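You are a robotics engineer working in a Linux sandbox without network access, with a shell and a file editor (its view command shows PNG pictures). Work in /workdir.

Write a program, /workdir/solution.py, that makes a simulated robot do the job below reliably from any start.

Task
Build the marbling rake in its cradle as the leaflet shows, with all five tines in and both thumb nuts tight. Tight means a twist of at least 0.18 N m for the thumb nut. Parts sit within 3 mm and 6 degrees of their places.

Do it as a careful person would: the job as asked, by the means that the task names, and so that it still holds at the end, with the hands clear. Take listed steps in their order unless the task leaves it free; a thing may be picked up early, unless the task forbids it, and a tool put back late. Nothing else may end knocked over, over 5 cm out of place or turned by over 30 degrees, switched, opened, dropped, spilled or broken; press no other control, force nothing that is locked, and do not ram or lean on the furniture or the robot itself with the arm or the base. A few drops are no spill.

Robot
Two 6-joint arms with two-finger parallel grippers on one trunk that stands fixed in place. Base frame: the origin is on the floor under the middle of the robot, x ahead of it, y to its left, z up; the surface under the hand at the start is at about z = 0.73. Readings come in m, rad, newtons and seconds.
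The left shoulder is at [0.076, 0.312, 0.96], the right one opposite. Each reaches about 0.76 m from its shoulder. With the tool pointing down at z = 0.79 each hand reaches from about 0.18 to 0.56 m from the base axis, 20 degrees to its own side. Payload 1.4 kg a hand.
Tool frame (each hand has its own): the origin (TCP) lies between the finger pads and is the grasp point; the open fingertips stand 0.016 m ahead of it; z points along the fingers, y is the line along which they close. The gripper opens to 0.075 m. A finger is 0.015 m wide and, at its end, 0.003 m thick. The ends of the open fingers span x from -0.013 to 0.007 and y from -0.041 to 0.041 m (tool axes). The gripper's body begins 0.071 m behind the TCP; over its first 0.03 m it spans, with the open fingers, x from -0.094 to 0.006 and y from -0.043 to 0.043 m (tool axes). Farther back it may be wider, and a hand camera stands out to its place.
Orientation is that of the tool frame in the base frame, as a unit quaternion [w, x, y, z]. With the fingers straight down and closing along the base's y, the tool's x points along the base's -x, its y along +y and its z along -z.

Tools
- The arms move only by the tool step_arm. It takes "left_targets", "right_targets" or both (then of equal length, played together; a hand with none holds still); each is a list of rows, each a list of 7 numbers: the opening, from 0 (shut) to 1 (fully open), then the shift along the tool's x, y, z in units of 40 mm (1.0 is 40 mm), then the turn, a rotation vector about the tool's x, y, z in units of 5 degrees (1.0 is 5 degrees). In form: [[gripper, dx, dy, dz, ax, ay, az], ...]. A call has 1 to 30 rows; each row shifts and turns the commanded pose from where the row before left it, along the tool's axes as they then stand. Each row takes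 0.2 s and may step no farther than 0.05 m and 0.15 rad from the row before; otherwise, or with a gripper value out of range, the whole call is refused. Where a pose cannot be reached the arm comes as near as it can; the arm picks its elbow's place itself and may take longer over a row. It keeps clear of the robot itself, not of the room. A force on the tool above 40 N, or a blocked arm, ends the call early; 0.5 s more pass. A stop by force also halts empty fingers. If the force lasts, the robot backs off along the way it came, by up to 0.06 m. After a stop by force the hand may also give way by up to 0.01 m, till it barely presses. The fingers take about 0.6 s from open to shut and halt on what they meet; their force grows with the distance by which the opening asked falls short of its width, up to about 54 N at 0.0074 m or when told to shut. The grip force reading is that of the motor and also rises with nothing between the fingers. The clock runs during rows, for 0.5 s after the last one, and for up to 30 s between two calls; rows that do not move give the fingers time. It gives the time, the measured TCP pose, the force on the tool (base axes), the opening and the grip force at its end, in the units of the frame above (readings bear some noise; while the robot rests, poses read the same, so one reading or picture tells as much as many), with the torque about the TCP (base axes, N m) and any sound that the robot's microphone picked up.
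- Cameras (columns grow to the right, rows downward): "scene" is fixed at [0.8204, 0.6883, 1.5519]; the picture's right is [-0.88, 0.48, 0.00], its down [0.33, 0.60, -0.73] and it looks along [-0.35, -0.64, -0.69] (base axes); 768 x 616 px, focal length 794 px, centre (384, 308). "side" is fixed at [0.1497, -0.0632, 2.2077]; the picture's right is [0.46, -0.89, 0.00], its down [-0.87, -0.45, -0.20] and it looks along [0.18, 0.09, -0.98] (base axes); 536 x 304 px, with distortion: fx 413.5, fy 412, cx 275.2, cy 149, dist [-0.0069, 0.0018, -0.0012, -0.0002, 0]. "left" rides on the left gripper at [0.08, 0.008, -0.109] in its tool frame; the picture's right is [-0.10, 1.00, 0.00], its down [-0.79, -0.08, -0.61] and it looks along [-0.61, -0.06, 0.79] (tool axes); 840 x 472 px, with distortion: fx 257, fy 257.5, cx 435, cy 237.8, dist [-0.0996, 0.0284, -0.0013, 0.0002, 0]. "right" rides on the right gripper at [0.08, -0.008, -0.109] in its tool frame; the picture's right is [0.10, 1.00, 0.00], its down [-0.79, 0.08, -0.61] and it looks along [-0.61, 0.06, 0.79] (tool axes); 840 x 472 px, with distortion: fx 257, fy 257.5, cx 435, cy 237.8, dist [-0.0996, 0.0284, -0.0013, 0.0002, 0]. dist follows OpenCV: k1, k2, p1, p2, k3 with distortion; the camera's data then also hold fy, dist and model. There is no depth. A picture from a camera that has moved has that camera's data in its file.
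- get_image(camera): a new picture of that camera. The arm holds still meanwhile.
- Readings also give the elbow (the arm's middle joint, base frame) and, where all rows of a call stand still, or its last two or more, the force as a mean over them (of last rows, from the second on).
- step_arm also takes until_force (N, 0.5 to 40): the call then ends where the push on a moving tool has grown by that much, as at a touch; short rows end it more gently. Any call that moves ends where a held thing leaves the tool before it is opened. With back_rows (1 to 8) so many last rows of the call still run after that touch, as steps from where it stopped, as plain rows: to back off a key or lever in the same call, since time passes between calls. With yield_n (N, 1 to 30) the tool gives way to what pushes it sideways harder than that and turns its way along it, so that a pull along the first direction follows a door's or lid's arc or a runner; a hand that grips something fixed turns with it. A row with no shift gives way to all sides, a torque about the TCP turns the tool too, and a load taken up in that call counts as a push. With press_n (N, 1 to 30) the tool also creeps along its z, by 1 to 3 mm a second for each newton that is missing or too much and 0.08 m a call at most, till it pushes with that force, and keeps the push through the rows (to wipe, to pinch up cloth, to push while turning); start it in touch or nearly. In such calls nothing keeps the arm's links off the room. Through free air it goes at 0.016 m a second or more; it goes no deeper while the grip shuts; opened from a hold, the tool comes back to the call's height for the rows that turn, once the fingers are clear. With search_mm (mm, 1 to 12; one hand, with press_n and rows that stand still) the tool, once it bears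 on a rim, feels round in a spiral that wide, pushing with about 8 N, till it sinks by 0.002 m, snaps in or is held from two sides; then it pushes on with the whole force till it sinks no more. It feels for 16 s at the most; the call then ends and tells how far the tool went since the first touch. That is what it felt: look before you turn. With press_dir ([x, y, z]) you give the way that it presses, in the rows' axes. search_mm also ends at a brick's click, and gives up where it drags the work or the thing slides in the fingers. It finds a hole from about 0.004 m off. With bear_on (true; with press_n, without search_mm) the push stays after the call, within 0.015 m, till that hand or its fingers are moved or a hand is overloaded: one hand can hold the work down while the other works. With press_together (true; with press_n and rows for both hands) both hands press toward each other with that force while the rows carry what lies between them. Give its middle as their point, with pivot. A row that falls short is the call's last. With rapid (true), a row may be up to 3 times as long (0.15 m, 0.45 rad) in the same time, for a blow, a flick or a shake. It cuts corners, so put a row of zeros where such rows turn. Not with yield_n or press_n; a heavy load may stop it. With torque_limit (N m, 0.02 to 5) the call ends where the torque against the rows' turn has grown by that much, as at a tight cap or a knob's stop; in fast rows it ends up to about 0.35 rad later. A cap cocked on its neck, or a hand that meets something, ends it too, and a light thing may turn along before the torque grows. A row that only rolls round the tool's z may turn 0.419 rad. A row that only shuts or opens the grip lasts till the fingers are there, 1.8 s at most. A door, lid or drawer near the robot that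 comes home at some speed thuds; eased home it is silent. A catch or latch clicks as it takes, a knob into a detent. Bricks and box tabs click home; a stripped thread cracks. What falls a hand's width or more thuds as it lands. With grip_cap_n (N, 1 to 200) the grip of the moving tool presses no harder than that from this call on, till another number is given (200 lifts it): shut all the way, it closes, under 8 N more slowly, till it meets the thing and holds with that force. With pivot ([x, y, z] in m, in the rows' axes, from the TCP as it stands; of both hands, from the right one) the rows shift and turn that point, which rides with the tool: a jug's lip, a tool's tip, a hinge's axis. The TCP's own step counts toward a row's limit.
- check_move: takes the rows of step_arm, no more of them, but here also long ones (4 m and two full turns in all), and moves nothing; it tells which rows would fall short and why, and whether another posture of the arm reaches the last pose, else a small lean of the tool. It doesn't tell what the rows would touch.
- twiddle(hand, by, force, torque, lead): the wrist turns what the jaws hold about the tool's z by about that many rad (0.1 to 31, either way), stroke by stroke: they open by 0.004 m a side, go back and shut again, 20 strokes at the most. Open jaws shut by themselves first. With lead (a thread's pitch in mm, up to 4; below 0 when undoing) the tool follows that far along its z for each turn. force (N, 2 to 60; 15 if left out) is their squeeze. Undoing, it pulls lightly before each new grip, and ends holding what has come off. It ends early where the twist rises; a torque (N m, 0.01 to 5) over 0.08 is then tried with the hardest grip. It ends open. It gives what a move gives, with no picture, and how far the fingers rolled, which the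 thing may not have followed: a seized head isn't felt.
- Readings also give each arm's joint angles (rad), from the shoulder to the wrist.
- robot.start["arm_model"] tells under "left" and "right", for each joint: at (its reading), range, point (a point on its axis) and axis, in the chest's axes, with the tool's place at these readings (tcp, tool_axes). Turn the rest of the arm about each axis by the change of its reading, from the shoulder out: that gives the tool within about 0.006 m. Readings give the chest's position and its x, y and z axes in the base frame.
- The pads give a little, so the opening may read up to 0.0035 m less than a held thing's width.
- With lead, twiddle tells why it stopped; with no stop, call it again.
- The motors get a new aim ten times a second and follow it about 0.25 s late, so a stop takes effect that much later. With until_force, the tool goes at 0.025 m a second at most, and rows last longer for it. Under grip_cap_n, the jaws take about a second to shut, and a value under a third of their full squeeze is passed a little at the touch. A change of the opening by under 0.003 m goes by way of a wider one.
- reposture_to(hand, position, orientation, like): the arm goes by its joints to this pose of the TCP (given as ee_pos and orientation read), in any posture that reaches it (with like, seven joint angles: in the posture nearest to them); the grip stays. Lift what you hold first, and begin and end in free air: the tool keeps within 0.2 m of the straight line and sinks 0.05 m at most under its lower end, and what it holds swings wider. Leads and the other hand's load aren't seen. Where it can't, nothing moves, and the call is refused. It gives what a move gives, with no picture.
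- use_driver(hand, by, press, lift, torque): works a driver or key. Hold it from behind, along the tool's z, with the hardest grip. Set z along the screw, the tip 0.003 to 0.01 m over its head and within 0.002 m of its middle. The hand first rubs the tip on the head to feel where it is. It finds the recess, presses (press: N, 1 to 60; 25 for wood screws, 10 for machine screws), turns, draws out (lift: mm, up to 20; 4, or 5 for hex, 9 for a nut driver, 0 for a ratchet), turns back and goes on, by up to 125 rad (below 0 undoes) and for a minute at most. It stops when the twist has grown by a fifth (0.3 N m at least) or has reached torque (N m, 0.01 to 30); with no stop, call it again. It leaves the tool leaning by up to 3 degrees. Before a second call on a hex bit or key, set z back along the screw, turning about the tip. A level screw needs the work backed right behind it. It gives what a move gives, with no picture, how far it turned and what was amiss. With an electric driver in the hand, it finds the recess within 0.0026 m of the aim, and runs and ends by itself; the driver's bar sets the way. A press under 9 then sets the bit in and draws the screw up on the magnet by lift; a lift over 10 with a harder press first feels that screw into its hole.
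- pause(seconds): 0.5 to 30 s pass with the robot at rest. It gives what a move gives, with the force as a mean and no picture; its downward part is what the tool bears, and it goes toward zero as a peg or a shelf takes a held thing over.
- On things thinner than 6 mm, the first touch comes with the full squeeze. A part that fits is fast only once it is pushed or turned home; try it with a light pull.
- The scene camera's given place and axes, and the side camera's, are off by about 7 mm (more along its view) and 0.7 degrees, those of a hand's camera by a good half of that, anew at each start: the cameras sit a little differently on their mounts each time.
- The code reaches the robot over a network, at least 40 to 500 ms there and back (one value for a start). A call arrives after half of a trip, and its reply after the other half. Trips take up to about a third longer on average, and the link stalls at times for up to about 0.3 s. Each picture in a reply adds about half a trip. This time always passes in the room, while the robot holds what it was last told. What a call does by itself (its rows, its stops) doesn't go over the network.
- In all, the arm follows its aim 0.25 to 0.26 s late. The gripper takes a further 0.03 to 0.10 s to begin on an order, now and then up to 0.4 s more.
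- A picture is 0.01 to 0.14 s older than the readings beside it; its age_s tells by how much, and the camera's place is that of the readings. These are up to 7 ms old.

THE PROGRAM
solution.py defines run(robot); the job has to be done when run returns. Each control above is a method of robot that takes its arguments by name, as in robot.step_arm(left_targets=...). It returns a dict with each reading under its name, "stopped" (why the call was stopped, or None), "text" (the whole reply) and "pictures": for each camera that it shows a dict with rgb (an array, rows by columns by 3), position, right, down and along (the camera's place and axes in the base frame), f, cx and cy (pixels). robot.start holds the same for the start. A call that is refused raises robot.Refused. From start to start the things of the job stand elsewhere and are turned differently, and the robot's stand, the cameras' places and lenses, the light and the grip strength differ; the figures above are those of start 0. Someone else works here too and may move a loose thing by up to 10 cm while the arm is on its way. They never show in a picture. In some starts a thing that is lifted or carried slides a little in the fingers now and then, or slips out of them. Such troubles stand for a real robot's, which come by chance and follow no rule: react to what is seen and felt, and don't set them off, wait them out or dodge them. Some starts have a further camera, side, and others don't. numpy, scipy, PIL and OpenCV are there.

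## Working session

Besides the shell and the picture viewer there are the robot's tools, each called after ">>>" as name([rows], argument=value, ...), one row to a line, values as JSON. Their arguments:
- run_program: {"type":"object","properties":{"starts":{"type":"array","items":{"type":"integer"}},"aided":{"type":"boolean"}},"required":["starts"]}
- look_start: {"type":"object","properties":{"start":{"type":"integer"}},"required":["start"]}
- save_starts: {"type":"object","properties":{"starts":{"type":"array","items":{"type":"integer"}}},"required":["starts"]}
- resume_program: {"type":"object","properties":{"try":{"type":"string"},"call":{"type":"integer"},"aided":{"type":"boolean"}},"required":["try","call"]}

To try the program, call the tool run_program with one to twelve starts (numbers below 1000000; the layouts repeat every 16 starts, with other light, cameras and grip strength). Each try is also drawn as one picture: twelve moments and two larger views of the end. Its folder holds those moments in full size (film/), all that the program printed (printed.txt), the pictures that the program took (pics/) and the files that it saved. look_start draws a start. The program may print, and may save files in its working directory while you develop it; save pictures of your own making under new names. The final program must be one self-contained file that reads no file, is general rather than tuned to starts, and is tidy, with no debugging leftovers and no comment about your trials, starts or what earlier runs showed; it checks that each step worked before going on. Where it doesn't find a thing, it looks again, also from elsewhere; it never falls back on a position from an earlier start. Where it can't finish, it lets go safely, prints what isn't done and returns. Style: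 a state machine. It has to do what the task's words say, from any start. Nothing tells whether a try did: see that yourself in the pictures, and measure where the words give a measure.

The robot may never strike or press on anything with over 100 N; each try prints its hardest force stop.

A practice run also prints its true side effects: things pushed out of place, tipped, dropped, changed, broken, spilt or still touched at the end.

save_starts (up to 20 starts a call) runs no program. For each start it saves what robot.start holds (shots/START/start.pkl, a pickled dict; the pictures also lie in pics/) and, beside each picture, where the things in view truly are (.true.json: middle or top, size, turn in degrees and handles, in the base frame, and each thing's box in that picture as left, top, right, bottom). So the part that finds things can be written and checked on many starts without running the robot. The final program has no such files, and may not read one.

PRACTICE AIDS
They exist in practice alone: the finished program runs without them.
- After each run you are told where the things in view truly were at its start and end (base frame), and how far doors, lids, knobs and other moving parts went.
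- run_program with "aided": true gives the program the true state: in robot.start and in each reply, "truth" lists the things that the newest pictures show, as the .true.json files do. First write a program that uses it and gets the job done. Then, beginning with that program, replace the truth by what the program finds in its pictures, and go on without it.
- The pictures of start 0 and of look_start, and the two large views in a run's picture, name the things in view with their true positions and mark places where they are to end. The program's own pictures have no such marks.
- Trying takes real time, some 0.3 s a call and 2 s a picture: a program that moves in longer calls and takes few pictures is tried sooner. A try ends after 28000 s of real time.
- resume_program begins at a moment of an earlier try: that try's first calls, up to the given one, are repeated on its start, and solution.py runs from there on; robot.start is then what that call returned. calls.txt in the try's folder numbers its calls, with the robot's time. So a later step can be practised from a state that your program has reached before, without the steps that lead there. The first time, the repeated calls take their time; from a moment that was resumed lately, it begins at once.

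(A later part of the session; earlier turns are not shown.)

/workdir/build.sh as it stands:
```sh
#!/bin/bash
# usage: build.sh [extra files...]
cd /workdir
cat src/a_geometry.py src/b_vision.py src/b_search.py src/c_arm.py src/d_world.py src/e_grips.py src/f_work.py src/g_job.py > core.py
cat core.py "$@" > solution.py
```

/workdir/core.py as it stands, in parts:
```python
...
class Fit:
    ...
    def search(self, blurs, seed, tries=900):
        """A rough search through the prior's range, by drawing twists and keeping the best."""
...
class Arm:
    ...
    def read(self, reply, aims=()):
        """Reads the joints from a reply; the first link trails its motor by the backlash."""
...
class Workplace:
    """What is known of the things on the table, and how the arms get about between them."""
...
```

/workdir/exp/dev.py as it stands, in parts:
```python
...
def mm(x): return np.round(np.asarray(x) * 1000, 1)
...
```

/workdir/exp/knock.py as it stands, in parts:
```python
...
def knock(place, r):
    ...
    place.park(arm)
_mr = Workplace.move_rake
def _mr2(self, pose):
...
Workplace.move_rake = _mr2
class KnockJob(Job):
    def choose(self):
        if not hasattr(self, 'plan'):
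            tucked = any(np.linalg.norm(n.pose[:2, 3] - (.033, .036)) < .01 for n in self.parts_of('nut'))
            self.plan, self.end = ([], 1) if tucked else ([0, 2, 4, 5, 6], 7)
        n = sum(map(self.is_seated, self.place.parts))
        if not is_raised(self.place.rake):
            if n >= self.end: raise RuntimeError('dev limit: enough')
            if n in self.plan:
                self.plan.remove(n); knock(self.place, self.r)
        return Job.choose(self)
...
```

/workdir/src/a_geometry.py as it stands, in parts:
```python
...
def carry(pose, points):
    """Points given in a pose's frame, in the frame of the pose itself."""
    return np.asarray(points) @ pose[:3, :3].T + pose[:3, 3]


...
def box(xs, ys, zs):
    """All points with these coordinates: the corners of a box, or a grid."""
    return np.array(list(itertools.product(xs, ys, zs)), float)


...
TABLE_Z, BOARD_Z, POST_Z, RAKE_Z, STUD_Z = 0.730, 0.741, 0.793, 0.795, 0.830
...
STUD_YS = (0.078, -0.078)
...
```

```bash
cd /workdir && cat >> exp/dev.py <<'E'
_mr = Workplace.move_rake
def _mr2(self, pose):
    _mr(self, pose); print('     rake', mm(carry(pose, box((0,), STUD_YS, (RAKE_Z,))) - box((0,), STUD_YS, (RAKE_Z,))).ravel())
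Workplace.move_rake = _mr2
E
python - <<'E'
s=open('/workdir/exp/knock.py').read()
a=s.index('_mr = Work'); b=s.index('class KnockJob')
open('/workdir/exp/knock.py','w').write(s[:a]+s[b:])
E
cp -r src src_v7; ./build.sh exp/dev.py && python -c "import solution"
```

```text
(no output)
```

>>> run_program(starts=[162,178,80,81,84,85,86,87,88,89,90,91])

```text
start 162: the program ran to its end; ended at 2055 s after 1006 calls; force stops 0; side effects: none; picture: runs/030_start162/film.png
truly, at the start (base frame, m): round tine middle [0.47, 0.17, 0.775], turned -90.0 degrees; round tine middle [0.47, 0.115, 0.775], turned -90.0 degrees; round tine middle [0.47, -0.27, 0.775], turned -90.0 degrees; flat tine middle [0.53, 0.145, 0.775], turned -90.0 degrees; flat tine middle [0.47, -0.215, 0.775], turned -90.0 degrees; handle bar middle [0.615, -0.05, 0.765], turned -90.0 degrees; thumb nut middle [0.438, -0.119, 0.749], turned 86.0 degrees; thumb nut middle [0.537, -0.013, 0.749], turned -120.0 degrees; rake head middle [0.505, -0.05, 0.804], turned -90.0 degrees; purple poured coaster middle [0.515, 0.495, 0.734], turned -86.0 degrees; rake parts board middle [0.54, -0.05, 0.761], turned -90.0 degrees
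truly, at the end (base frame, m): round tine middle [0.505, 0.003, 0.777], turned -45.0 degrees; round tine middle [0.505, -0.05, 0.777], turned -101.0 degrees; round tine middle [0.505, -0.101, 0.777], turned -139.0 degrees; flat tine middle [0.506, -0.023, 0.777], turned -91.0 degrees; flat tine middle [0.505, -0.075, 0.777], turned -90.0 degrees; handle bar middle [0.505, -0.049, 0.833], turned -90.0 degrees; thumb nut middle [0.506, 0.028, 0.827], turned 26.0 degrees; thumb nut middle [0.505, -0.128, 0.827], turned 157.0 degrees; purple poured coaster middle [0.515, 0.495, 0.734], turned -86.0 degrees; orange poured coaster middle [0.525, -0.59, 0.734], turned -93.0 degrees
Setback: a thumb nut jammed without getting tight
Setback: a thumb nut jammed without getting tight
The rake is built and both thumb nuts are tight.
  calls 1006 time 4194

start 178: the program ran to its end; ended at 1424 s after 641 calls; force stops 0; side effects: none; picture: runs/030_start178/film.png
truly, at the start (base frame, m): round tine middle [0.47, 0.17, 0.775], turned -90.0 degrees; round tine middle [0.47, 0.115, 0.775], turned -90.0 degrees; round tine middle [0.47, -0.27, 0.775], turned -90.0 degrees; flat tine middle [0.53, 0.145, 0.775], turned -90.0 degrees; flat tine middle [0.47, -0.215, 0.775], turned -90.0 degrees; handle bar middle [0.615, -0.05, 0.765], turned -90.0 degrees; thumb nut middle [0.438, -0.119, 0.749], turned 86.0 degrees; thumb nut middle [0.537, -0.013, 0.749], turned -120.0 degrees; rake head middle [0.505, -0.05, 0.804], turned -90.0 degrees; purple poured coaster middle [0.515, 0.495, 0.734], turned -86.0 degrees; rake parts board middle [0.54, -0.05, 0.761], turned -90.0 degrees
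truly, at the end (base frame, m): round tine middle [0.506, 0.002, 0.777], turned -99.0 degrees; round tine middle [0.505, -0.049, 0.777], turned -91.0 degrees; round tine middle [0.506, -0.101, 0.777], turned -119.0 degrees; flat tine middle [0.506, -0.024, 0.777], turned -90.0 degrees; flat tine middle [0.506, -0.076, 0.777], turned -90.0 degrees; handle bar middle [0.506, -0.05, 0.833], turned -90.0 degrees; thumb nut middle [0.505, -0.127, 0.827], turned 7.0 degrees; thumb nut middle [0.505, 0.029, 0.827], turned 142.0 degrees; purple poured coaster middle [0.515, 0.495, 0.734], turned -86.0 degrees; orange poured coaster middle [0.525, -0.59, 0.734], turned -93.0 degrees
The rake is built and both thumb nuts are tight.
  calls 641 time 3109

start 80: the simulator could not run this start; take another

start 81: the simulator could not run this start; take another

start 84: the simulator could not run this start; take another

start 85: the simulator could not run this start; take another

start 86: the program ran to its end; ended at 1436 s after 695 calls; force stops 0; side effects: none; picture: runs/030_start86/film.png
truly, at the start (base frame, m): round tine middle [0.52, 0.22, 0.775], turned -90.0 degrees; round tine middle [0.52, 0.165, 0.775], turned -90.0 degrees; round tine middle [0.52, -0.22, 0.775], turned -90.0 degrees; flat tine middle [0.58, 0.195, 0.775], turned -90.0 degrees; flat tine middle [0.52, -0.165, 0.775], turned -90.0 degrees; handle bar middle [0.629, -0.126, 0.765], turned 178.0 degrees; thumb nut middle [0.471, 0.187, 0.749], turned -21.0 degrees; thumb nut middle [0.454, -0.008, 0.741], turned -82.0 degrees; rake head middle [0.555, 0.0, 0.804], turned -90.0 degrees; rake parts board middle [0.59, 0.0, 0.761], turned -90.0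 degrees; purple poured coaster middle [0.565, 0.545, 0.734], turned -86.0 degrees
truly, at the end (base frame, m): round tine middle [0.556, 0.052, 0.777], turned -101.0 degrees; round tine middle [0.556, 0.001, 0.777], turned -103.0 degrees; round tine middle [0.556, -0.052, 0.777], turned -115.0 degrees; flat tine middle [0.556, 0.027, 0.777], turned -90.0 degrees; flat tine middle [0.556, -0.026, 0.777], turned -90.0 degrees; handle bar middle [0.556, 0.0, 0.833], turned -90.0 degrees; thumb nut middle [0.556, 0.078, 0.827], turned -74.0 degrees; thumb nut middle [0.555, -0.078, 0.827], turned -126.0 degrees; orange poured coaster middle [0.575, -0.54, 0.734], turned -93.0 degrees; purple poured coaster middle [0.565, 0.545, 0.734], turned -86.0 degrees
The rake is built and both thumb nuts are tight.
  calls 695 time 3159

start 87: the simulator could not run this start; take another

start 88: the simulator could not run this start; take another

start 89: the simulator could not run this start; take another

start 90: the simulator could not run this start; take another

start 91: the program ran to its end; ended at 1396 s after 717 calls; force stops 0; side effects: none; picture: runs/030_start91/film.png
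truly, at the start (base frame, m): round tine middle [0.52, 0.22, 0.775], turned -90.0 degrees; round tine middle [0.52, 0.165, 0.775], turned -90.0 degrees; round tine middle [0.52, -0.22, 0.775], turned -90.0 degrees; flat tine middle [0.58, 0.195, 0.775], turned -90.0 degrees; flat tine middle [0.52, -0.165, 0.775], turned -90.0 degrees; handle bar middle [0.658, 0.142, 0.765], turned -67.0 degrees; thumb nut middle [0.712, -0.139, 0.749], turned -146.0 degrees; thumb nut middle [0.511, -0.063, 0.749], turned -96.0 degrees; purple poured coaster middle [0.565, 0.545, 0.734], turned -86.0 degrees; orange poured coaster middle [0.575, -0.54, 0.734], turned -93.0 degrees
truly, at the end (base frame, m): round tine middle [0.556, 0.052, 0.777], turned -33.0 degrees; round tine middle [0.556, 0.0, 0.777], turned -101.0 degrees; round tine middle [0.555, -0.052, 0.777], turned -123.0 degrees; flat tine middle [0.556, 0.026, 0.777], turned -90.0 degrees; flat tine middle [0.556, -0.026, 0.777], turned -90.0 degrees; handle bar middle [0.556, -0.001, 0.833], turned -90.0 degrees; thumb nut middle [0.556, -0.078, 0.827], turned 126.0 degrees; thumb nut middle [0.556, 0.078, 0.827], turned -152.0 degrees; purple poured coaster middle [0.565, 0.545, 0.734], turned -86.0 degrees; orange poured coaster middle [0.575, -0.54, 0.734], turned -93.0 degrees
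The rake is built and both thumb nuts are tight.
  calls 717 time 3171
```

```bash
cd /workdir && for d in runs/00* runs/01* runs/02[0-5]*; do rm -rf $d/pics $d/film; done; du -sh runs; for f in runs/028*/dev.txt runs/030*/dev.txt; do grep -E "stroke.*(tight|jammed)" $f | sed -e 's/0\.\([0-9]\)/.\1/g' -e 's/ \+/ /g' -e 's/stroke//' -e "s|^|${f:14:3} |" | cut -c1-230; done
```

```text
11G	runs
66/ .24 .34 .29 .37 .40 .42 .52 .53 .58 .61 b.16 b.35 b.50 .38 .64  .078 -64 gap -.3 tight 
66/ .30 .41 .44 .49 .46 .49 .49 .55 .57 .61 b.14 b.34 b.45 .37 .64  -.078 -110 gap -.7 tight 
68/ .23 .35 .34 .41 .42 .43 .52 .56 .62 b.26 b.46 b.47 .27 .47 .63  .078 -83 gap -.1 tight 
68/ .21 .29 .28 .30 .34 .27 .28 .32 .35 .35 .39 .34 .36 .41 .38 .38 .45 .62 b.16 b.15 b.37 b.38 .28 .48 .95  -.078 -110 gap -.5 tight 
70/ .23 .29 .31 .36 .40 .43 .48 .56 .53 .60 .66 b.23 b.42 b.47 .42 .65  .078 -99 gap -.3 tight 
70/ .27 .41 .44 .44 .48 .44 .51 .54 .64 b.21 b.36 b.45 .31 .52 .59 .61  -.078 -110 gap -.7 tight 
79/ .20 .26 .36 .36 .59 .43 .54 .54 .59 .60 .51 .82 b.22 b.34 b.58 .42 .86  .078 -94 gap -.2 tight 
79/ .27 .35 .44 .39 .41 .42 .42 .51 .62 b.10 b.36 b.37 .37 .43 .53 .58 .65  -.078 -110 gap -.7 tight 
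82/ .27 .28 .31 .40 .35 .49 .51 .59 .59 .67 b.20 b.36 b.41 .26 .58 .73  .078 -85 gap -.3 tight 
82/ .27 .47 .60 .55 .55 .64 b.24 b.35 b.42 .40 .54 .61  -.078 -110 gap -.6 tight 
83/ .21 .25 .34 .35 .41 .48 .41 .52 .49 .53 .55 .62 b.23 b.36 b.50 .39 .61  .078 -71 gap -.3 tight 
83/ .37 .53 .58 .59 .60 .53 .70 b.25 b.41 b.52 .50 .63  -.078 -110 gap -.6 tight 
95/ .27 .30 .32 .50 .33 .37 .46 .65 b.21 b.36 b.43 .27 .45 .52 .56 .69  .078 -62 gap -.3 tight 
95/ .28 .50 .53 .56 .55 .54 .58 .64 b.20 b.41 b.48 .36 .61  -.078 -110 gap -.7 tight 
98/ .24 .45 .37 .35 .41 .41 .48 .54 .50 .49 .58 .67 b.18 b.36 b.50 .39 .61  .078 -76 gap -.2 tight 
98/ .35 .41 .49 .51 .54 .53 .60 .55 .59 .65 b.17 b.39 b.43 .28 .62  -.078 -110 gap -.7 tight 
99/ .22 .29 .31 .36 .41 .51 .43 .48 .61 b.21 b.35 b.40 .31 .54 .51 .48 .42 .52 .63  .078 -55 gap -.3 tight 
99/ .23 .32 .34 .37 .39 .42 .40 .41 .38 .40 .45 .50 .49 .58 .58 .54 .68 b.20 b.35 b.46 .23 .64  -.078 -110 gap -.7 tight 
162 .28 .63 b.25 b.40 b.50 .34 .65  .078 -86 gap .0 tight 
162 .16 .26 .27 .29 .31 .30 .33 .27 .31 .30 .39 .36 .35 .34 .69 b.19 b.26 b.23 b.28 b.39 b.31 .25 .32 .37 .67 1.02 b.20 b.24 b.31 b.27 b.28 b.28 .20 .31 .36 .72  -.078 -110 gap -.5 jammed
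162 .59 .85 b.01 b.07 b.09 b.08 b.07 b.07 .13 .11 .62 .94 b-.00 b.10 b.07 b.05 b.05 b.04 .10 .12 .67  .078 -100 gap .1 jammed
162 .21 .31 .33 .39 .43 .46 .52 .52 .58 .62 b.11 b.34 b.38 .50 .64  -.078 -110 gap -.2 tight 
162 .20 .30 .31 .37 .42 .43 .50 .54 .57 .62 b.23 b.40 b.48 .29 .63  .078 -64 gap -.1 tight 
162 .25 .42 .40 .38 .37 .46 .39 .44 .42 .46 .52 .49 .51 .50 .51 .56 .85 b.15 b.20 b.40 b.44 .37 .67  -.078 -110 gap -.5 tight 
178 .30 .31 .33 .37 .47 .48 .52 .56 .55 .55 .57 .43 .43 .49 .63 b.12 b.28 b.42 b.54 .41 .64  .078 -59 gap -.3 tight 
178 .20 .32 .28 .30 .30 .34 .35 .40 .38 .40 .41 .43 .43 .44 .51 .53 .52 .55 .55 .52 .63 b.20 b.26 b.43 b.48 .44 .56 .61  -.078 -110 gap -.6 tight 
86/ .28 .22 .30 .41 .33 .49 .43 .52 .64 b.23 b.31 b.38 b.39 .35 .54 .63  .078 -65 gap -.2 tight 
86/ .29 .45 .53 .53 .54 .64 b.26 b.40 b.44 .30 .56 .58 .65  -.078 -110 gap -.7 tight 
91/ .23 .32 .36 .38 .41 .47 .48 .52 .51 .50 .50 .59 .61 b.15 b.37 b.50 .37 .60 .67  .078 -73 gap -.3 tight 
91/ .41 .51 .51 .62 b.21 b.41 b.40 .30 .61  -.078 -110 gap -.7 tight 
```

```bash
cd /workdir && grep -m3 -i "stroke" runs/026_start51/dev.txt | cut -c1-200; grep -h -i -E "jam" runs/0[012]*/dev.txt runs/0[012]*/printed.txt 2>/dev/null | cut -c1-220 | head -20; ls runs | tr '\n' ' ' | cut -c1-1500
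```

```text
   stroke turned=-109 gap=6.82 T=0.11 truth=[]
   stroke turned=-109 gap=6.44 T=0.16 truth=[]
   stroke turned=-109 gap=6.06 T=0.15 truth=[]
Setback: a thumb nut jammed without getting tight
Setback: a thumb nut jammed without getting tight
Setback: a thumb nut jammed without getting tight
Setback: a thumb nut jammed without getting tight
Setback: a thumb nut jammed without getting tight
Setback: a thumb nut jammed without getting tight
Setback: a thumb nut jammed without getting tight
Setback: a thumb nut jammed without getting tight
Setback: a thumb nut jammed without getting tight
Setback: a thumb nut jammed without getting tight
Setback: a thumb nut jammed without getting tight
Setback: a thumb nut jammed without getting tight
Setback: a thumb nut jammed without getting tight
Setback: a thumb nut jammed without getting tight
Setback: a thumb nut jammed without getting tight
Setback: a thumb nut jammed without getting tight
Setback: a thumb nut jammed without getting tight
Setback: a thumb nut jammed without getting tight
Setback: a thumb nut jammed without getting tight
Setback: a thumb nut jammed without getting tight
002_start2 003_start0 004_start1 004_start3 004_start7 004_start9 005_start0 006_start0 006_start9 007_start0 007_start1 007_start12 007_start9 008_start9 009_start0 009_start1 009_start10 009_start4 009_start5 009_start9 010_start1 010_start10 010_start2 010_start3 010_start4 010_start5 011_start4 012_start4 013_start17 013_start18 013_start19 013_start22 013_start23 013_start24 013_start26 013_start29 013_start31 014_start23 014_start26 014_start4 014_start9 015_start4 016_start4 017_start4 018_start4 019_start4 020_start4 021_start26 022_start0 022_start23 022_start26 022_start4 022_start8 022_start9 023_start8 024_start32 024_start33 024_start34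 024_start35 024_start37 024_start38 024_start39 024_start40 024_start43 024_start44 024_start45 024_start47 025_start0 025_start1 025_start10 025_start12 025_start13 025_start14 025_start2 025_start4 025_start5 025_start6 025_start7 025_start9 026_start48 026_start51 026_start52 026_start53 026_start54 026_start55 026_start56 026_start57 026_start58 026_start59 026_start62 026_start63 027_start64 027_start65 027_start66 027_start67 027_start69 027_start71 027_start72 027_start73 027_start76 027_start77 027_start78 027_start79 028_start66 028_start68 028_start70 028_start71 028_start73 028_start74 028_start79 028_start82 028_start83 028_start95 028_start98 028_start99 029_start114 029_start130 029_start146 029_start64 029_start65 029_start66 029_start69 029_start72 029_start82 029_start98 030_start162 030_start178 030_start80 030_s
```

```bash
cd /workdir && python - <<'E'
import glob,re,numpy as np
for f in sorted(glob.glob('runs/02[456]*/dev.txt')):
    blocks=[]; 
    for l in open(f):
        if l.startswith('== SCREW'): blocks.append([])
        m=re.search(r'stroke turned=(-?\d+) gap=([-\d.]+) T=([-\d.]+)',l)
        if m and blocks and float(m.group(2))>1: blocks[-1].append(float(m.group(3)))
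    print(f[5:16].rstrip('/d'),' '.join('%.2f±%.2f'%(np.mean(b),np.std(b)) for b in blocks if len(b)>5),end=' | ')
E
echo; grep -c jammed runs/0*/dev.txt | grep -v ":0"
```

```text
024_start32 0.10±0.03 0.12±0.03 | 024_start33 0.12±0.02 0.11±0.02 | 024_start34 0.10±0.03 0.11±0.02 | 024_start35 0.13±0.03 0.12±0.04 | 024_start37 0.11±0.03 0.11±0.03 | 024_start38  | 024_start39 0.14±0.02 0.12±0.04 | 024_start40 0.12±0.03 0.12±0.02 | 024_start43 0.11±0.03 0.12±0.02 | 024_start44 0.12±0.02 0.12±0.03 | 024_start45 0.13±0.03 0.10±0.03 | 024_start47 0.12±0.02 0.11±0.02 | 025_start0  | 025_start1  | 025_start10  | 025_start12  | 025_start13  | 025_start14  | 025_start2  | 025_start4  | 025_start5  | 025_start6  | 025_start7  | 025_start9  | 026_start48 0.10±0.03 0.12±0.03 | 026_start51 0.13±0.02 0.12±0.02 | 026_start52 0.14±0.02 0.12±0.03 | 026_start53 0.11±0.03 0.13±0.02 | 026_start54 0.13±0.03 0.10±0.02 | 026_start55 0.12±0.03 0.12±0.03 | 026_start56 0.12±0.03 0.11±0.02 | 026_start57 0.13±0.03 0.12±0.02 | 026_start58 0.10±0.03 0.09±0.03 | 026_start59 0.11±0.03 0.12±0.02 | 026_start62 0.13±0.04 0.11±0.02 | 026_start63 0.11±0.01 0.11±0.02 | 
runs/022_start0/dev.txt:1
runs/022_start23/dev.txt:1
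runs/022_start26/dev.txt:13
runs/022_start4/dev.txt:19
runs/022_start8/dev.txt:3
runs/022_start9/dev.txt:5
runs/030_start162/dev.txt:4
```

```bash
cd /workdir && ./build.sh && diff old/solution_run027_clean.py solution.py | grep -v "^<" | grep -v "^---" | cut -c3- | grep -v "^[0-9,]*[acd][0-9,]*$" ; awk 'length>120' solution.py; python lint.py solution.py | grep -v "unused local"; python -c "import solution"; wc -l solution.py; grep -n "open(\|pickle\|imwrite\|truth" solution.py
```

```text
FULL_OPENING, HAND_LENGTH = 0.075, 0.22
def is_raised(rake):
    """Whether the rake head, in this pose, stands out of its cradle at either end."""
    return carry(rake, box((0,), STUD_YS, (RAKE_Z,)))[:, 2].max() > RAKE_Z + 3 * MM


def slants_off(tool):
    """Twists per metre that lift the tool and swing it aside about the wrist, so that the arm needs no more reach."""
    return [np.r_[aside + 0.88 * UP, np.cross(tool[:3, 2], aside) / HAND_LENGTH] for aside in ring(0, 0, 0, 0.48, 8)]


            self.measure_rake(view, self.things() + ([(arm.held.shape, arm.held.pose)] if arm.held else []))
    def measure_rake(self, view, hiding):
        """Follows the rake head within its play in the cradle, and with its parts if it is knocked out of it."""
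        play, knock = spread((MM, MM, 0.1 * MM), (0.001, 0.001, 0.005)), spread(4 * MM, 0.045)
        fit = Fit(RAKE, np.eye(4), [view], play, (0, 0, RAKE_Z), hiding).refine(3)
        if fit.count <= 60:
            return
        if fit.support < 0.5 or is_raised(self.rake):
            free = Fit(RAKE, self.rake, [view], knock, (0, 0, RAKE_Z), hiding).solve(0.75, 2, Fit.WIDE_BLURS)
            if free.support > max(0.72, fit.support) and is_raised(free.pose):
                self.move_rake(free.pose)
            elif fit.support >= 0.5:
                self.move_rake(fit.pose)
        elif fit.support > 0.6:
            self.rake = fit.pose

    def move_rake(self, pose):
        for part in self.lying_parts():
            if seat_of(self, part) is not None:
                part.pose = pose @ inverse(self.rake) @ part.pose
        self.rake = pose

        """Finds a loose part in the views, to which it adds pictures from other places as far as needed.

        A doubtful find, which may be a shadow, is taken only if no clear one turns up.
        """
        support, doubtful = 0.45 if part.kind == "round" else 0.58, None
                    if fit.support > (0.68 if fit.count > 150 else 0.73) and len(pictures) + looks > 1:
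                    if looks and fit.support > support:
                        support, doubtful = fit.support, fit.pose
        if doubtful is None:
            raise Setback(f"a {part.name} is nowhere to be seen")
        part.pose = doubtful
        """Draws the hand out of a tight place, straight up unless there is more room on a slant."""
        if not arm.held:
            twists, room = [np.r_[way, 0, 0, 0] for way in ways_off(tool)], 3 * MM
        else:
            in_a_hole = clearance([(arm.held.shape, tool @ arm.held.in_hand)], [(JIG, np.eye(4))]) < -3 * MM
            twists, room = [np.r_[UP, 0, 0, 0]] + ([] if in_a_hole else slants_off(tool)), 8 * MM
        rooms = [min(clearance(arm.bodies_at(displaced(tool, far * twist)), obstacles, room)
                     for far in (*APPROACH, rise)) for twist in twists]
        for share, number in itertools.product((1, 0.6), np.argsort(MM * np.arange(len(twists)).clip(0, 2) - rooms)):
            target = displaced(tool, share * rise * twists[number])
        at_rests = np.stack([self.grip_worths(rest) for rest in self.rests], axis=2)
    def grip_worths(self, rest):
        """What each grip is worth to each arm where the part lies in the open, either way round."""
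        tools = np.stack([rest, rest @ spun(UP * np.pi)])[:, None] @ self.grips.poses
        return [reach_worth(arm, tools, self.lift) * open_worth(arm, tools) for arm in self.place.arms]

def reseat_rake(place):
    """Takes the raised end of the rake by its stud, or the nut on it, and works it down into the cradle."""
    stud = max(box((0,), STUD_YS, (STUD_Z - 4 * MM,)), key=lambda stud: carry(place.rake, stud)[2])
    grips = np.array([grip_pose(stud, heading * DEG, 35 * DEG) for heading in (0, -25, 25, -50, 50)])
    worths = np.array([reach_worth(arm, grips, pose_of(0.045 * UP)) for arm in place.arms])
    owner, number = np.unravel_index(worths.argmax(), worths.shape)
    arm, grip = place.arms[owner], grips[number]
    arm.set_grip(NUT_OPENING)
    place.travel(arm, shifted(place.rake @ grip, 0.03 * UP))
    place.look(arm)
    arm.glide(place.rake @ grip, 0.008)
    place.align(arm, lambda: place.rake @ grip, FINGERTIP, limits(1.5 * MM, 2 * MM, 0.03), 2)
    if is_raised(place.rake):
        arm.set_grip(0)
        for sway in ring(0, 0, 0, 2 * MM, 4):
            arm.glide(shifted(grip, sway + 4 * MM * UP), 0.004, free=False)
        arm.glide(shifted(grip, -2 * MM * UP), 0.004, free=False)
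    place.let_go(arm, 0.012)
    place.look(arm)
    if is_raised(place.rake):
        raise Setback("the rake head does not go down into its cradle")


    RESEAT = enum.auto()
                 State.RESEAT: self.reseat, State.CHOOSE: self.choose, State.TAKE: self.take,
                 State.CARRY: self.carry, State.LAY_DOWN: self.lay_down, State.FIT: self.fit,
                 State.SCREW: self.screw, State.SLACKEN: self.slacken, State.INSPECT: self.inspect,
                 State.RECOVER: self.recover}
                + ["a thumb nut is not tight" for nut in self.parts_of("nut") if not nut.tight]
                + (["the rake is not down in its cradle"] if is_raised(self.place.rake) else []))
    def reseat(self):
        """Puts a rake head that has been knocked up back into its cradle."""
        reseat_rake(self.place)
        return State.CHOOSE

        if is_raised(self.place.rake):
            return State.RESEAT
never read: ['__init__']
attributes never set: ['Refused', 'equations', 'get_image', 'neighbors', 'reposture_to', 'simplices', 'step_arm']
2300 solution.py
```

```bash
cd /workdir && ./build.sh && python lint.py solution.py; wc -l solution.py; md5sum solution.py; ls old; ls runs | tail -20; free -m; df -h /workdir | tail -1
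```

```text
unused local x rod
unused local y rod
unused local count rod
unused local side finger_shape
unused local opening hand_bodies
unused local image look_up
unused local tool slants_off
unused local ignored lying_parts
unused local arm __init__
unused local tools grip_worths
unused local centre __init__
unused local obstacles __init__
unused local kinds parts_of
unused local taken open_steps
unused local slack find_jig
unused local jig find_jig
never read: ['__init__']
attributes never set: ['Refused', 'equations', 'get_image', 'neighbors', 'reposture_to', 'simplices', 'step_arm']
2300 solution.py
a40622ef129aa1d4a89c1d28597122db  solution.py
e_tines.py
f_handle.py
solution_run026.py
solution_run027_clean.py
029_start146
029_start64
029_start65
029_start66
029_start69
029_start72
029_start82
029_start98
030_start162
030_start178
030_start80
030_start81
030_start84
030_start85
030_start86
030_start87
030_start88
030_start89
030_start90
030_start91
               total        used        free      shared  buff/cache   available
Mem:            3984         415        3206          13         601        3569
Swap:              0           0           0
/dev/vda        252G   13G   70G  15% /
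```

>>> run_program(starts=[92,93,94,96,97,100,101,102,103,104,115,194])

```text
start 92: the program ran to its end; ended at 1099 s after 726 calls; force stops 0; side effects: none; picture: runs/031_start92/film.png
truly, at the start (base frame, m): round tine middle [0.52, 0.22, 0.775], turned -90.0 degrees; round tine middle [0.52, 0.165, 0.775], turned -90.0 degrees; round tine middle [0.52, -0.22, 0.775], turned -90.0 degrees; flat tine middle [0.58, 0.195, 0.775], turned -90.0 degrees; flat tine middle [0.52, -0.165, 0.775], turned -90.0 degrees; handle bar middle [0.638, -0.109, 0.765], turned -99.0 degrees; thumb nut middle [0.617, 0.137, 0.749], turned 140.0 degrees; thumb nut middle [0.555, -0.298, 0.738], turned -50.0 degrees; purple poured coaster middle [0.565, 0.545, 0.734], turned -86.0 degrees; orange poured coaster middle [0.575, -0.54, 0.734], turned -93.0 degrees
truly, at the end (base frame, m): round tine middle [0.556, 0.053, 0.777], turned -56.0 degrees; round tine middle [0.556, 0.0, 0.777], turned -128.0 degrees; round tine middle [0.556, -0.052, 0.777], turned -96.0 degrees; flat tine middle [0.556, 0.027, 0.777], turned -91.0 degrees; flat tine middle [0.556, -0.025, 0.777], turned -90.0 degrees; handle bar middle [0.556, 0.0, 0.833], turned -89.0 degrees; thumb nut middle [0.556, 0.078, 0.827], turned 100.0 degrees; thumb nut middle [0.556, -0.078, 0.827], turned -162.0 degrees; orange poured coaster middle [0.575, -0.54, 0.734], turned -93.0 degrees; purple poured coaster middle [0.565, 0.545, 0.734], turned -86.0 degrees
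The rake is built and both thumb nuts are tight.

start 93: the program ran to its end; ended at 1221 s after 615 calls; force stops 0; side effects: none; picture: runs/031_start93/film.png
truly, at the start (base frame, m): round tine middle [0.47, 0.17, 0.775], turned -90.0 degrees; round tine middle [0.47, 0.115, 0.775], turned -90.0 degrees; round tine middle [0.47, -0.27, 0.775], turned -90.0 degrees; flat tine middle [0.53, 0.145, 0.775], turned -90.0 degrees; flat tine middle [0.47, -0.215, 0.775], turned -90.0 degrees; handle bar middle [0.37, -0.088, 0.761], turned 55.0 degrees; thumb nut middle [0.562, 0.102, 0.749], turned 47.0 degrees; thumb nut middle [0.527, -0.288, 0.749], turned 120.0 degrees; rake head middle [0.505, -0.05, 0.804], turned -90.0 degrees; purple poured coaster middle [0.515, 0.495, 0.734], turned -86.0 degrees; rake parts board middle [0.54, -0.05, 0.761], turned -90.0 degrees
truly, at the end (base frame, m): round tine middle [0.506, 0.002, 0.777], turned -32.0 degrees; round tine middle [0.505, -0.05, 0.777], turned -103.0 degrees; round tine middle [0.505, -0.102, 0.777], turned -146.0 degrees; flat tine middle [0.506, -0.024, 0.777], turned -91.0 degrees; flat tine middle [0.505, -0.076, 0.777], turned -90.0 degrees; handle bar middle [0.506, -0.05, 0.833], turned 90.0 degrees; thumb nut middle [0.506, 0.028, 0.827], turned 17.0 degrees; thumb nut middle [0.505, -0.128, 0.827], turned 51.0 degrees; purple poured coaster middle [0.515, 0.495, 0.734], turned -86.0 degrees; orange poured coaster middle [0.525, -0.59, 0.734], turned -93.0 degrees
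The rake is built and both thumb nuts are tight.

start 94: the program ran to its end; ended at 1127 s after 690 calls; force stops 0; side effects: none; picture: runs/031_start94/film.png
truly, at the start (base frame, m): round tine middle [0.47, 0.17, 0.775], turned -90.0 degrees; round tine middle [0.47, 0.115, 0.775], turned -90.0 degrees; round tine middle [0.47, -0.27, 0.775], turned -90.0 degrees; flat tine middle [0.53, 0.145, 0.775], turned -90.0 degrees; flat tine middle [0.47, -0.215, 0.775], turned -90.0 degrees; handle bar middle [0.638, -0.293, 0.765], turned 67.0 degrees; thumb nut middle [0.482, 0.251, 0.738], turned -133.0 degrees; thumb nut middle [0.376, -0.095, 0.738], turned 89.0 degrees; purple poured coaster middle [0.515, 0.495, 0.734], turned -86.0 degrees; orange poured coaster middle [0.525, -0.59, 0.734], turned -93.0 degrees
truly, at the end (base frame, m): round tine middle [0.505, 0.002, 0.777], turned -35.0 degrees; round tine middle [0.505, -0.05, 0.777], turned -118.0 degrees; flat tine middle [0.506, -0.024, 0.777], turned -90.0 degrees; flat tine middle [0.506, -0.076, 0.777], turned -90.0 degrees; handle bar middle [0.506, -0.049, 0.833], turned 90.0 degrees; thumb nut middle [0.506, 0.028, 0.827], turned 108.0 degrees; thumb nut middle [0.505, -0.128, 0.827], turned 10.0 degrees; purple poured coaster middle [0.515, 0.495, 0.734], turned -86.0 degrees; orange poured coaster middle [0.525, -0.59, 0.734], turned -93.0 degrees
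The rake is built and both thumb nuts are tight.

start 96: the program ran to its end; ended at 1717 s after 895 calls; force stops 0; side effects: none; picture: runs/031_start96/film.png
truly, at the start (base frame, m): round tine middle [0.52, 0.22, 0.775], turned -90.0 degrees; round tine middle [0.52, 0.165, 0.775], turned -90.0 degrees; round tine middle [0.52, -0.22, 0.775], turned -90.0 degrees; flat tine middle [0.58, 0.195, 0.775], turned -90.0 degrees; flat tine middle [0.52, -0.165, 0.775], turned -90.0 degrees; handle bar middle [0.708, 0.154, 0.765], turned 96.0 degrees; thumb nut middle [0.47, 0.301, 0.738], turned 100.0 degrees; thumb nut middle [0.51, -0.082, 0.749], turned -36.0 degrees; rake head middle [0.555, 0.0, 0.804], turned -90.0 degrees; rake parts board middle [0.59, 0.0, 0.761], turned -90.0 degrees; purple poured coaster middle [0.565, 0.545, 0.734], turned -86.0 degrees
truly, at the end (base frame, m): round tine middle [0.556, 0.052, 0.777], turned -126.0 degrees; round tine middle [0.556, 0.001, 0.777], turned -145.0 degrees; round tine middle [0.555, -0.051, 0.777], turned -67.0 degrees; flat tine middle [0.556, 0.027, 0.777], turned -90.0 degrees; flat tine middle [0.555, -0.026, 0.777], turned -90.0 degrees; handle bar middle [0.556, 0.0, 0.833], turned 89.0 degrees; thumb nut middle [0.556, 0.078, 0.828], turned 136.0 degrees; thumb nut middle [0.555, -0.078, 0.827], turned -99.0 degrees; orange poured coaster middle [0.575, -0.54, 0.734], turned -93.0 degrees; purple poured coaster middle [0.565, 0.545, 0.734], turned -86.0 degrees
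Setback: the right arm did not get there: stopped in row 18 (right hand): the held thing left the tool; the commanded pose is now the measured one
The rake is built and both thumb nuts are tight.

start 97: the program ran to its end; ended at 1205 s after 655 calls; force stops 0; side effects: none; picture: runs/031_start97/film.png
truly, at the start (base frame, m): round tine middle [0.47, 0.22, 0.775], turned -90.0 degrees; round tine middle [0.47, 0.165, 0.775], turned -90.0 degrees; round tine middle [0.47, -0.22, 0.775], turned -90.0 degrees; flat tine middle [0.53, 0.195, 0.775], turned -90.0 degrees; flat tine middle [0.47, -0.165, 0.775], turned -90.0 degrees; handle bar middle [0.582, 0.034, 0.765], turned 75.0 degrees; thumb nut middle [0.405, 0.202, 0.743], turned 62.0 degrees; thumb nut middle [0.653, -0.055, 0.749], turned -38.0 degrees; rake head middle [0.505, 0.0, 0.804], turned -90.0 degrees; purple poured coaster middle [0.515, 0.545, 0.734], turned -86.0 degrees; rake parts board middle [0.54, 0.0, 0.761], turned -90.0 degrees
truly, at the end (base frame, m): round tine middle [0.506, 0.052, 0.777], turned -82.0 degrees; round tine middle [0.505, 0.0, 0.777], turned -77.0 degrees; round tine middle [0.505, -0.051, 0.777], turned -102.0 degrees; flat tine middle [0.505, 0.026, 0.777], turned -90.0 degrees; flat tine middle [0.505, -0.026, 0.777], turned -91.0 degrees; handle bar middle [0.505, 0.001, 0.833], turned 90.0 degrees; thumb nut middle [0.505, 0.078, 0.827], turned -104.0 degrees; thumb nut middle [0.504, -0.078, 0.827], turned -171.0 degrees; orange poured coaster middle [0.525, -0.54, 0.734], turned -93.0 degrees; purple poured coaster middle [0.515, 0.545, 0.734], turned -86.0 degrees
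Setback: the thumb nut is not where it was
The rake is built and both thumb nuts are tight.

start 100: the program ran to its end; ended at 2025 s after 1054 calls; force stops 0; side effects: none; picture: runs/031_start100/film.png
truly, at the start (base frame, m): round tine middle [0.47, 0.27, 0.775], turned -90.0 degrees; round tine middle [0.47, 0.215, 0.775], turned -90.0 degrees; round tine middle [0.47, -0.17, 0.775], turned -90.0 degrees; flat tine middle [0.53, 0.245, 0.775], turned -90.0 degrees; flat tine middle [0.47, -0.115, 0.775], turned -90.0 degrees; handle bar middle [0.597, -0.215, 0.765], turned -84.0 degrees; thumb nut middle [0.468, 0.35, 0.738], turned -46.0 degrees; thumb nut middle [0.445, 0.173, 0.749], turned 41.0 degrees; orange poured coaster middle [0.525, -0.49, 0.734], turned -93.0 degrees; rake head middle [0.505, 0.05, 0.804], turned -90.0 degrees; rake parts board middle [0.54, 0.05, 0.761], turned -90.0 degrees
truly, at the end (base frame, m): round tine middle [0.506, 0.102, 0.777], turned -144.0 degrees; round tine middle [0.505, 0.05, 0.777], turned -61.0 degrees; round tine middle [0.505, -0.002, 0.777], turned -60.0 degrees; flat tine middle [0.506, 0.076, 0.777], turned -91.0 degrees; flat tine middle [0.506, 0.024, 0.777], turned -90.0 degrees; handle bar middle [0.506, 0.051, 0.833], turned -90.0 degrees; thumb nut middle [0.506, 0.128, 0.827], turned -56.0 degrees; thumb nut middle [0.505, -0.028, 0.827], turned -16.0 degrees; orange poured coaster middle [0.525, -0.49, 0.734], turned -93.0 degrees; purple poured coaster middle [0.515, 0.595, 0.734], turned -86.0 degrees
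Setback: a thumb nut jammed without getting tight
Setback: a thumb nut jammed without getting tight
The rake is built and both thumb nuts are tight.

start 101: the program ran to its end; ended at 1003 s after 615 calls; force stops 0; side effects: none; picture: runs/031_start101/film.png
truly, at the start (base frame, m): round tine middle [0.47, 0.07, 0.775], turned -90.0 degrees; round tine middle [0.47, 0.015, 0.775], turned -90.0 degrees; round tine middle [0.47, -0.37, 0.775], turned -90.0 degrees; flat tine middle [0.53, 0.045, 0.775], turned -90.0 degrees; flat tine middle [0.47, -0.315, 0.775], turned -90.0 degrees; handle bar middle [0.604, -0.38, 0.765], turned 99.0 degrees; thumb nut middle [0.526, -0.018, 0.749], turned 50.0 degrees; thumb nut middle [0.442, -0.102, 0.749], turned 135.0 degrees; rake head middle [0.505, -0.15, 0.804], turned -90.0 degrees; purple poured coaster middle [0.515, 0.395, 0.734], turned -86.0 degrees; rake parts board middle [0.54, -0.15, 0.761], turned -90.0 degrees
truly, at the end (base frame, m): round tine middle [0.505, -0.098, 0.777], turned -103.0 degrees; round tine middle [0.505, -0.15, 0.777], turned -81.0 degrees; round tine middle [0.505, -0.202, 0.777], turned -100.0 degrees; flat tine middle [0.506, -0.124, 0.777], turned -90.0 degrees; flat tine middle [0.505, -0.176, 0.777], turned -90.0 degrees; handle bar middle [0.505, -0.15, 0.833], turned 90.0 degrees; thumb nut middle [0.505, -0.072, 0.827], turned 56.0 degrees; thumb nut middle [0.505, -0.228, 0.827], turned 73.0 degrees; purple poured coaster middle [0.515, 0.395, 0.734], turned -86.0 degrees; rake head middle [0.505, -0.15, 0.804], turned -90.0 degrees; rake parts board middle [0.54, -0.15, 0.761], turned -90.0 degrees
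The rake is built and both thumb nuts are tight.

start 102: the program ran to its end; ended at 1355 s after 737 calls; force stops 0; side effects: none; picture: runs/031_start102/film.png
truly, at the start (base frame, m): round tine middle [0.52, 0.22, 0.775], turned -90.0 degrees; round tine middle [0.52, 0.165, 0.775], turned -90.0 degrees; round tine middle [0.52, -0.22, 0.775], turned -90.0 degrees; flat tine middle [0.58, 0.195, 0.775], turned -90.0 degrees; flat tine middle [0.52, -0.165, 0.775], turned -90.0 degrees; handle bar middle [0.629, -0.126, 0.765], turned 178.0 degrees; thumb nut middle [0.471, 0.187, 0.749], turned -21.0 degrees; thumb nut middle [0.454, -0.008, 0.741], turned -82.0 degrees; rake head middle [0.555, 0.0, 0.804], turned -90.0 degrees; rake parts board middle [0.59, 0.0, 0.761], turned -90.0 degrees; orange poured coaster middle [0.575, -0.54, 0.734], turned -93.0 degrees
truly, at the end (base frame, m): round tine middle [0.556, 0.053, 0.777], turned -90.0 degrees; round tine middle [0.556, 0.001, 0.777], turned -114.0 degrees; round tine middle [0.556, -0.051, 0.777], turned -87.0 degrees; flat tine middle [0.556, 0.026, 0.777], turned -90.0 degrees; flat tine middle [0.556, -0.025, 0.777], turned -90.0 degrees; handle bar middle [0.556, 0.001, 0.833], turned 90.0 degrees; thumb nut middle [0.556, 0.079, 0.827], turned -88.0 degrees; thumb nut middle [0.555, -0.077, 0.827], turned -136.0 degrees; purple poured coaster middle [0.565, 0.545, 0.734], turned -86.0 degrees; orange poured coaster middle [0.575, -0.54, 0.734], turned -93.0 degrees
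The rake is built and both thumb nuts are tight.

start 103: the program ran to its end; ended at 1316 s after 671 calls; force stops 0; side effects: none; picture: runs/031_start103/film.png
truly, at the start (base frame, m): round tine middle [0.47, 0.12, 0.775], turned -90.0 degrees; round tine middle [0.47, 0.065, 0.775], turned -90.0 degrees; round tine middle [0.47, -0.32, 0.775], turned -90.0 degrees; flat tine middle [0.53, 0.095, 0.775], turned -90.0 degrees; flat tine middle [0.47, -0.265, 0.775], turned -90.0 degrees; handle bar middle [0.626, -0.085, 0.765], turned -56.0 degrees; thumb nut middle [0.606, 0.168, 0.749], turned -171.0 degrees; thumb nut middle [0.402, -0.023, 0.742], turned 98.0 degrees; rake head middle [0.505, -0.1, 0.804], turned -90.0 degrees; rake parts board middle [0.54, -0.1, 0.761], turned -90.0 degrees; purple poured coaster middle [0.515, 0.445, 0.734], turned -86.0 degrees
truly, at the end (base frame, m): round tine middle [0.506, -0.048, 0.777], turned -76.0 degrees; round tine middle [0.505, -0.1, 0.777], turned -113.0 degrees; round tine middle [0.505, -0.152, 0.777], turned -125.0 degrees; flat tine middle [0.506, -0.074, 0.777], turned -90.0 degrees; flat tine middle [0.505, -0.126, 0.777], turned -90.0 degrees; handle bar middle [0.506, -0.1, 0.833], turned 90.0 degrees; thumb nut middle [0.506, -0.022, 0.827], turned 133.0 degrees; thumb nut middle [0.505, -0.178, 0.827], turned 3.0 degrees; purple poured coaster middle [0.515, 0.445, 0.734], turned -86.0 degrees; orange poured coaster middle [0.525, -0.64, 0.734], turned -93.0 degrees; rake head middle [0.505, -0.1, 0.804], turned -90.0 degrees
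Setback: the thumb nut is not where it was
The rake is built and both thumb nuts are tight.

start 104: the program ran to its end; ended at 2084 s after 1109 calls; force stops 0; side effects: none; picture: runs/031_start104/film.png
truly, at the start (base frame, m): round tine middle [0.52, 0.27, 0.775], turned -90.0 degrees; round tine middle [0.52, 0.215, 0.775], turned -90.0 degrees; round tine middle [0.52, -0.17, 0.775], turned -90.0 degrees; flat tine middle [0.58, 0.245, 0.775], turned -90.0 degrees; flat tine middle [0.52, -0.115, 0.775], turned -90.0 degrees; handle bar middle [0.448, -0.027, 0.754], turned -92.0 degrees; thumb nut middle [0.438, 0.1, 0.738], turned 118.0 degrees; thumb nut middle [0.433, -0.159, 0.738], turned -137.0 degrees; orange poured coaster middle [0.575, -0.49, 0.734], turned -93.0 degrees; purple poured coaster middle [0.565, 0.595, 0.734], turned -86.0 degrees
truly, at the end (base frame, m): round tine middle [0.556, 0.103, 0.777], turned -16.0 degrees; round tine middle [0.556, 0.051, 0.777], turned -63.0 degrees; round tine middle [0.556, -0.001, 0.777], turned -111.0 degrees; flat tine middle [0.556, 0.077, 0.777], turned -90.0 degrees; flat tine middle [0.556, 0.025, 0.777], turned -90.0 degrees; handle bar middle [0.556, 0.052, 0.833], turned -90.0 degrees; thumb nut middle [0.556, 0.129, 0.827], turned 63.0 degrees; thumb nut middle [0.556, -0.027, 0.827], turned 114.0 degrees; orange poured coaster middle [0.575, -0.49, 0.734], turned -93.0 degrees; purple poured coaster middle [0.565, 0.595, 0.734], turned -86.0 degrees
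Setback: the thumb nut is not where it was
Setback: the left arm finds no free way
Setback: a thumb nut jammed without getting tight
Setback: a thumb nut jammed without getting tight
The rake is built and both thumb nuts are tight.

start 115: the program ran to its end; ended at 1448 s after 702 calls; force stops 0; side effects: none; picture: runs/031_start115/film.png
truly, at the start (base frame, m): round tine middle [0.52, 0.22, 0.775], turned -90.0 degrees; round tine middle [0.52, 0.165, 0.775], turned -90.0 degrees; round tine middle [0.52, -0.22, 0.775], turned -90.0 degrees; flat tine middle [0.58, 0.195, 0.775], turned -90.0 degrees; flat tine middle [0.52, -0.165, 0.775], turned -90.0 degrees; handle bar middle [0.583, 0.3, 0.761], turned -12.0 degrees; thumb nut middle [0.607, 0.074, 0.749], turned 97.0 degrees; thumb nut middle [0.479, 0.021, 0.749], turned -142.0 degrees; rake head middle [0.555, 0.0, 0.804], turned -90.0 degrees; purple poured coaster middle [0.565, 0.545, 0.734], turned -86.0 degrees; rake parts board middle [0.59, 0.0, 0.761], turned -90.0 degrees
truly, at the end (base frame, m): round tine middle [0.556, 0.052, 0.777], turned -40.0 degrees; round tine middle [0.556, 0.001, 0.777], turned -145.0 degrees; round tine middle [0.556, -0.052, 0.777], turned -105.0 degrees; flat tine middle [0.556, 0.026, 0.777], turned -90.0 degrees; flat tine middle [0.556, -0.026, 0.777], turned -90.0 degrees; handle bar middle [0.556, 0.001, 0.833], turned -90.0 degrees; thumb nut middle [0.556, 0.078, 0.827], turned 7.0 degrees; thumb nut middle [0.555, -0.078, 0.827], turned 168.0 degrees; purple poured coaster middle [0.565, 0.545, 0.734], turned -86.0 degrees; orange poured coaster middle [0.575, -0.54, 0.734], turned -93.0 degrees
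Setback: the left arm finds no free way
The rake is built and both thumb nuts are tight.

start 194: the program ran to its end; ended at 1044 s after 630 calls; force stops 0; side effects: none; picture: runs/031_start194/film.png
truly, at the start (base frame, m): round tine middle [0.47, 0.17, 0.775], turned -90.0 degrees; round tine middle [0.47, 0.115, 0.775], turned -90.0 degrees; round tine middle [0.47, -0.27, 0.775], turned -90.0 degrees; flat tine middle [0.53, 0.145, 0.775], turned -90.0 degrees; flat tine middle [0.47, -0.215, 0.775], turned -90.0 degrees; handle bar middle [0.615, -0.05, 0.765], turned -90.0 degrees; thumb nut middle [0.438, -0.119, 0.749], turned 86.0 degrees; thumb nut middle [0.537, -0.013, 0.749], turned -120.0 degrees; rake head middle [0.505, -0.05, 0.804], turned -90.0 degrees; purple poured coaster middle [0.515, 0.495, 0.734], turned -86.0 degrees; rake parts board middle [0.54, -0.05, 0.761], turned -90.0 degrees
truly, at the end (base frame, m): round tine middle [0.506, 0.002, 0.777], turned -140.0 degrees; round tine middle [0.505, -0.05, 0.777], turned -76.0 degrees; flat tine middle [0.506, -0.024, 0.777], turned -90.0 degrees; flat tine middle [0.506, -0.076, 0.777], turned -90.0 degrees; handle bar middle [0.506, -0.05, 0.833], turned -90.0 degrees; thumb nut middle [0.505, -0.128, 0.827], turned 17.0 degrees; thumb nut middle [0.506, 0.028, 0.827], turned 101.0 degrees; purple poured coaster middle [0.515, 0.495, 0.734], turned -86.0 degrees; orange poured coaster middle [0.525, -0.59, 0.734], turned -93.0 degrees
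The rake is built and both thumb nuts are tight.
```

```bash
cd /workdir && cp solution.py old/solution_run031_clean.py && ls runs/031_start94 runs/031_start94/film && ls runs/031_start94/pics | tail -8 && cat runs/031_start96/printed.txt && grep -n -i "left the tool\|thud\|sound" runs/031_start96/calls.txt | head
```

```text
runs/031_start94:
calls.txt
film
film.png
pics
printed.txt
solution.py

runs/031_start94/film:
00_0s.png
01_29s.png
02_77s.png
03_148s.png
04_208s.png
05_292s.png
06_363s.png
07_499s.png
08_697s.png
09_909s.png
10_1013s.png
11_1127s.png
679_right.json
679_right.png
683_right.json
683_right.png
735_right.json
735_right.png
739_left.json
739_left.png
Setback: the right arm did not get there: stopped in row 18 (right hand): the held thing left the tool; the commanded pose is now the measured one
The rake is built and both thumb nuts are tight.
```

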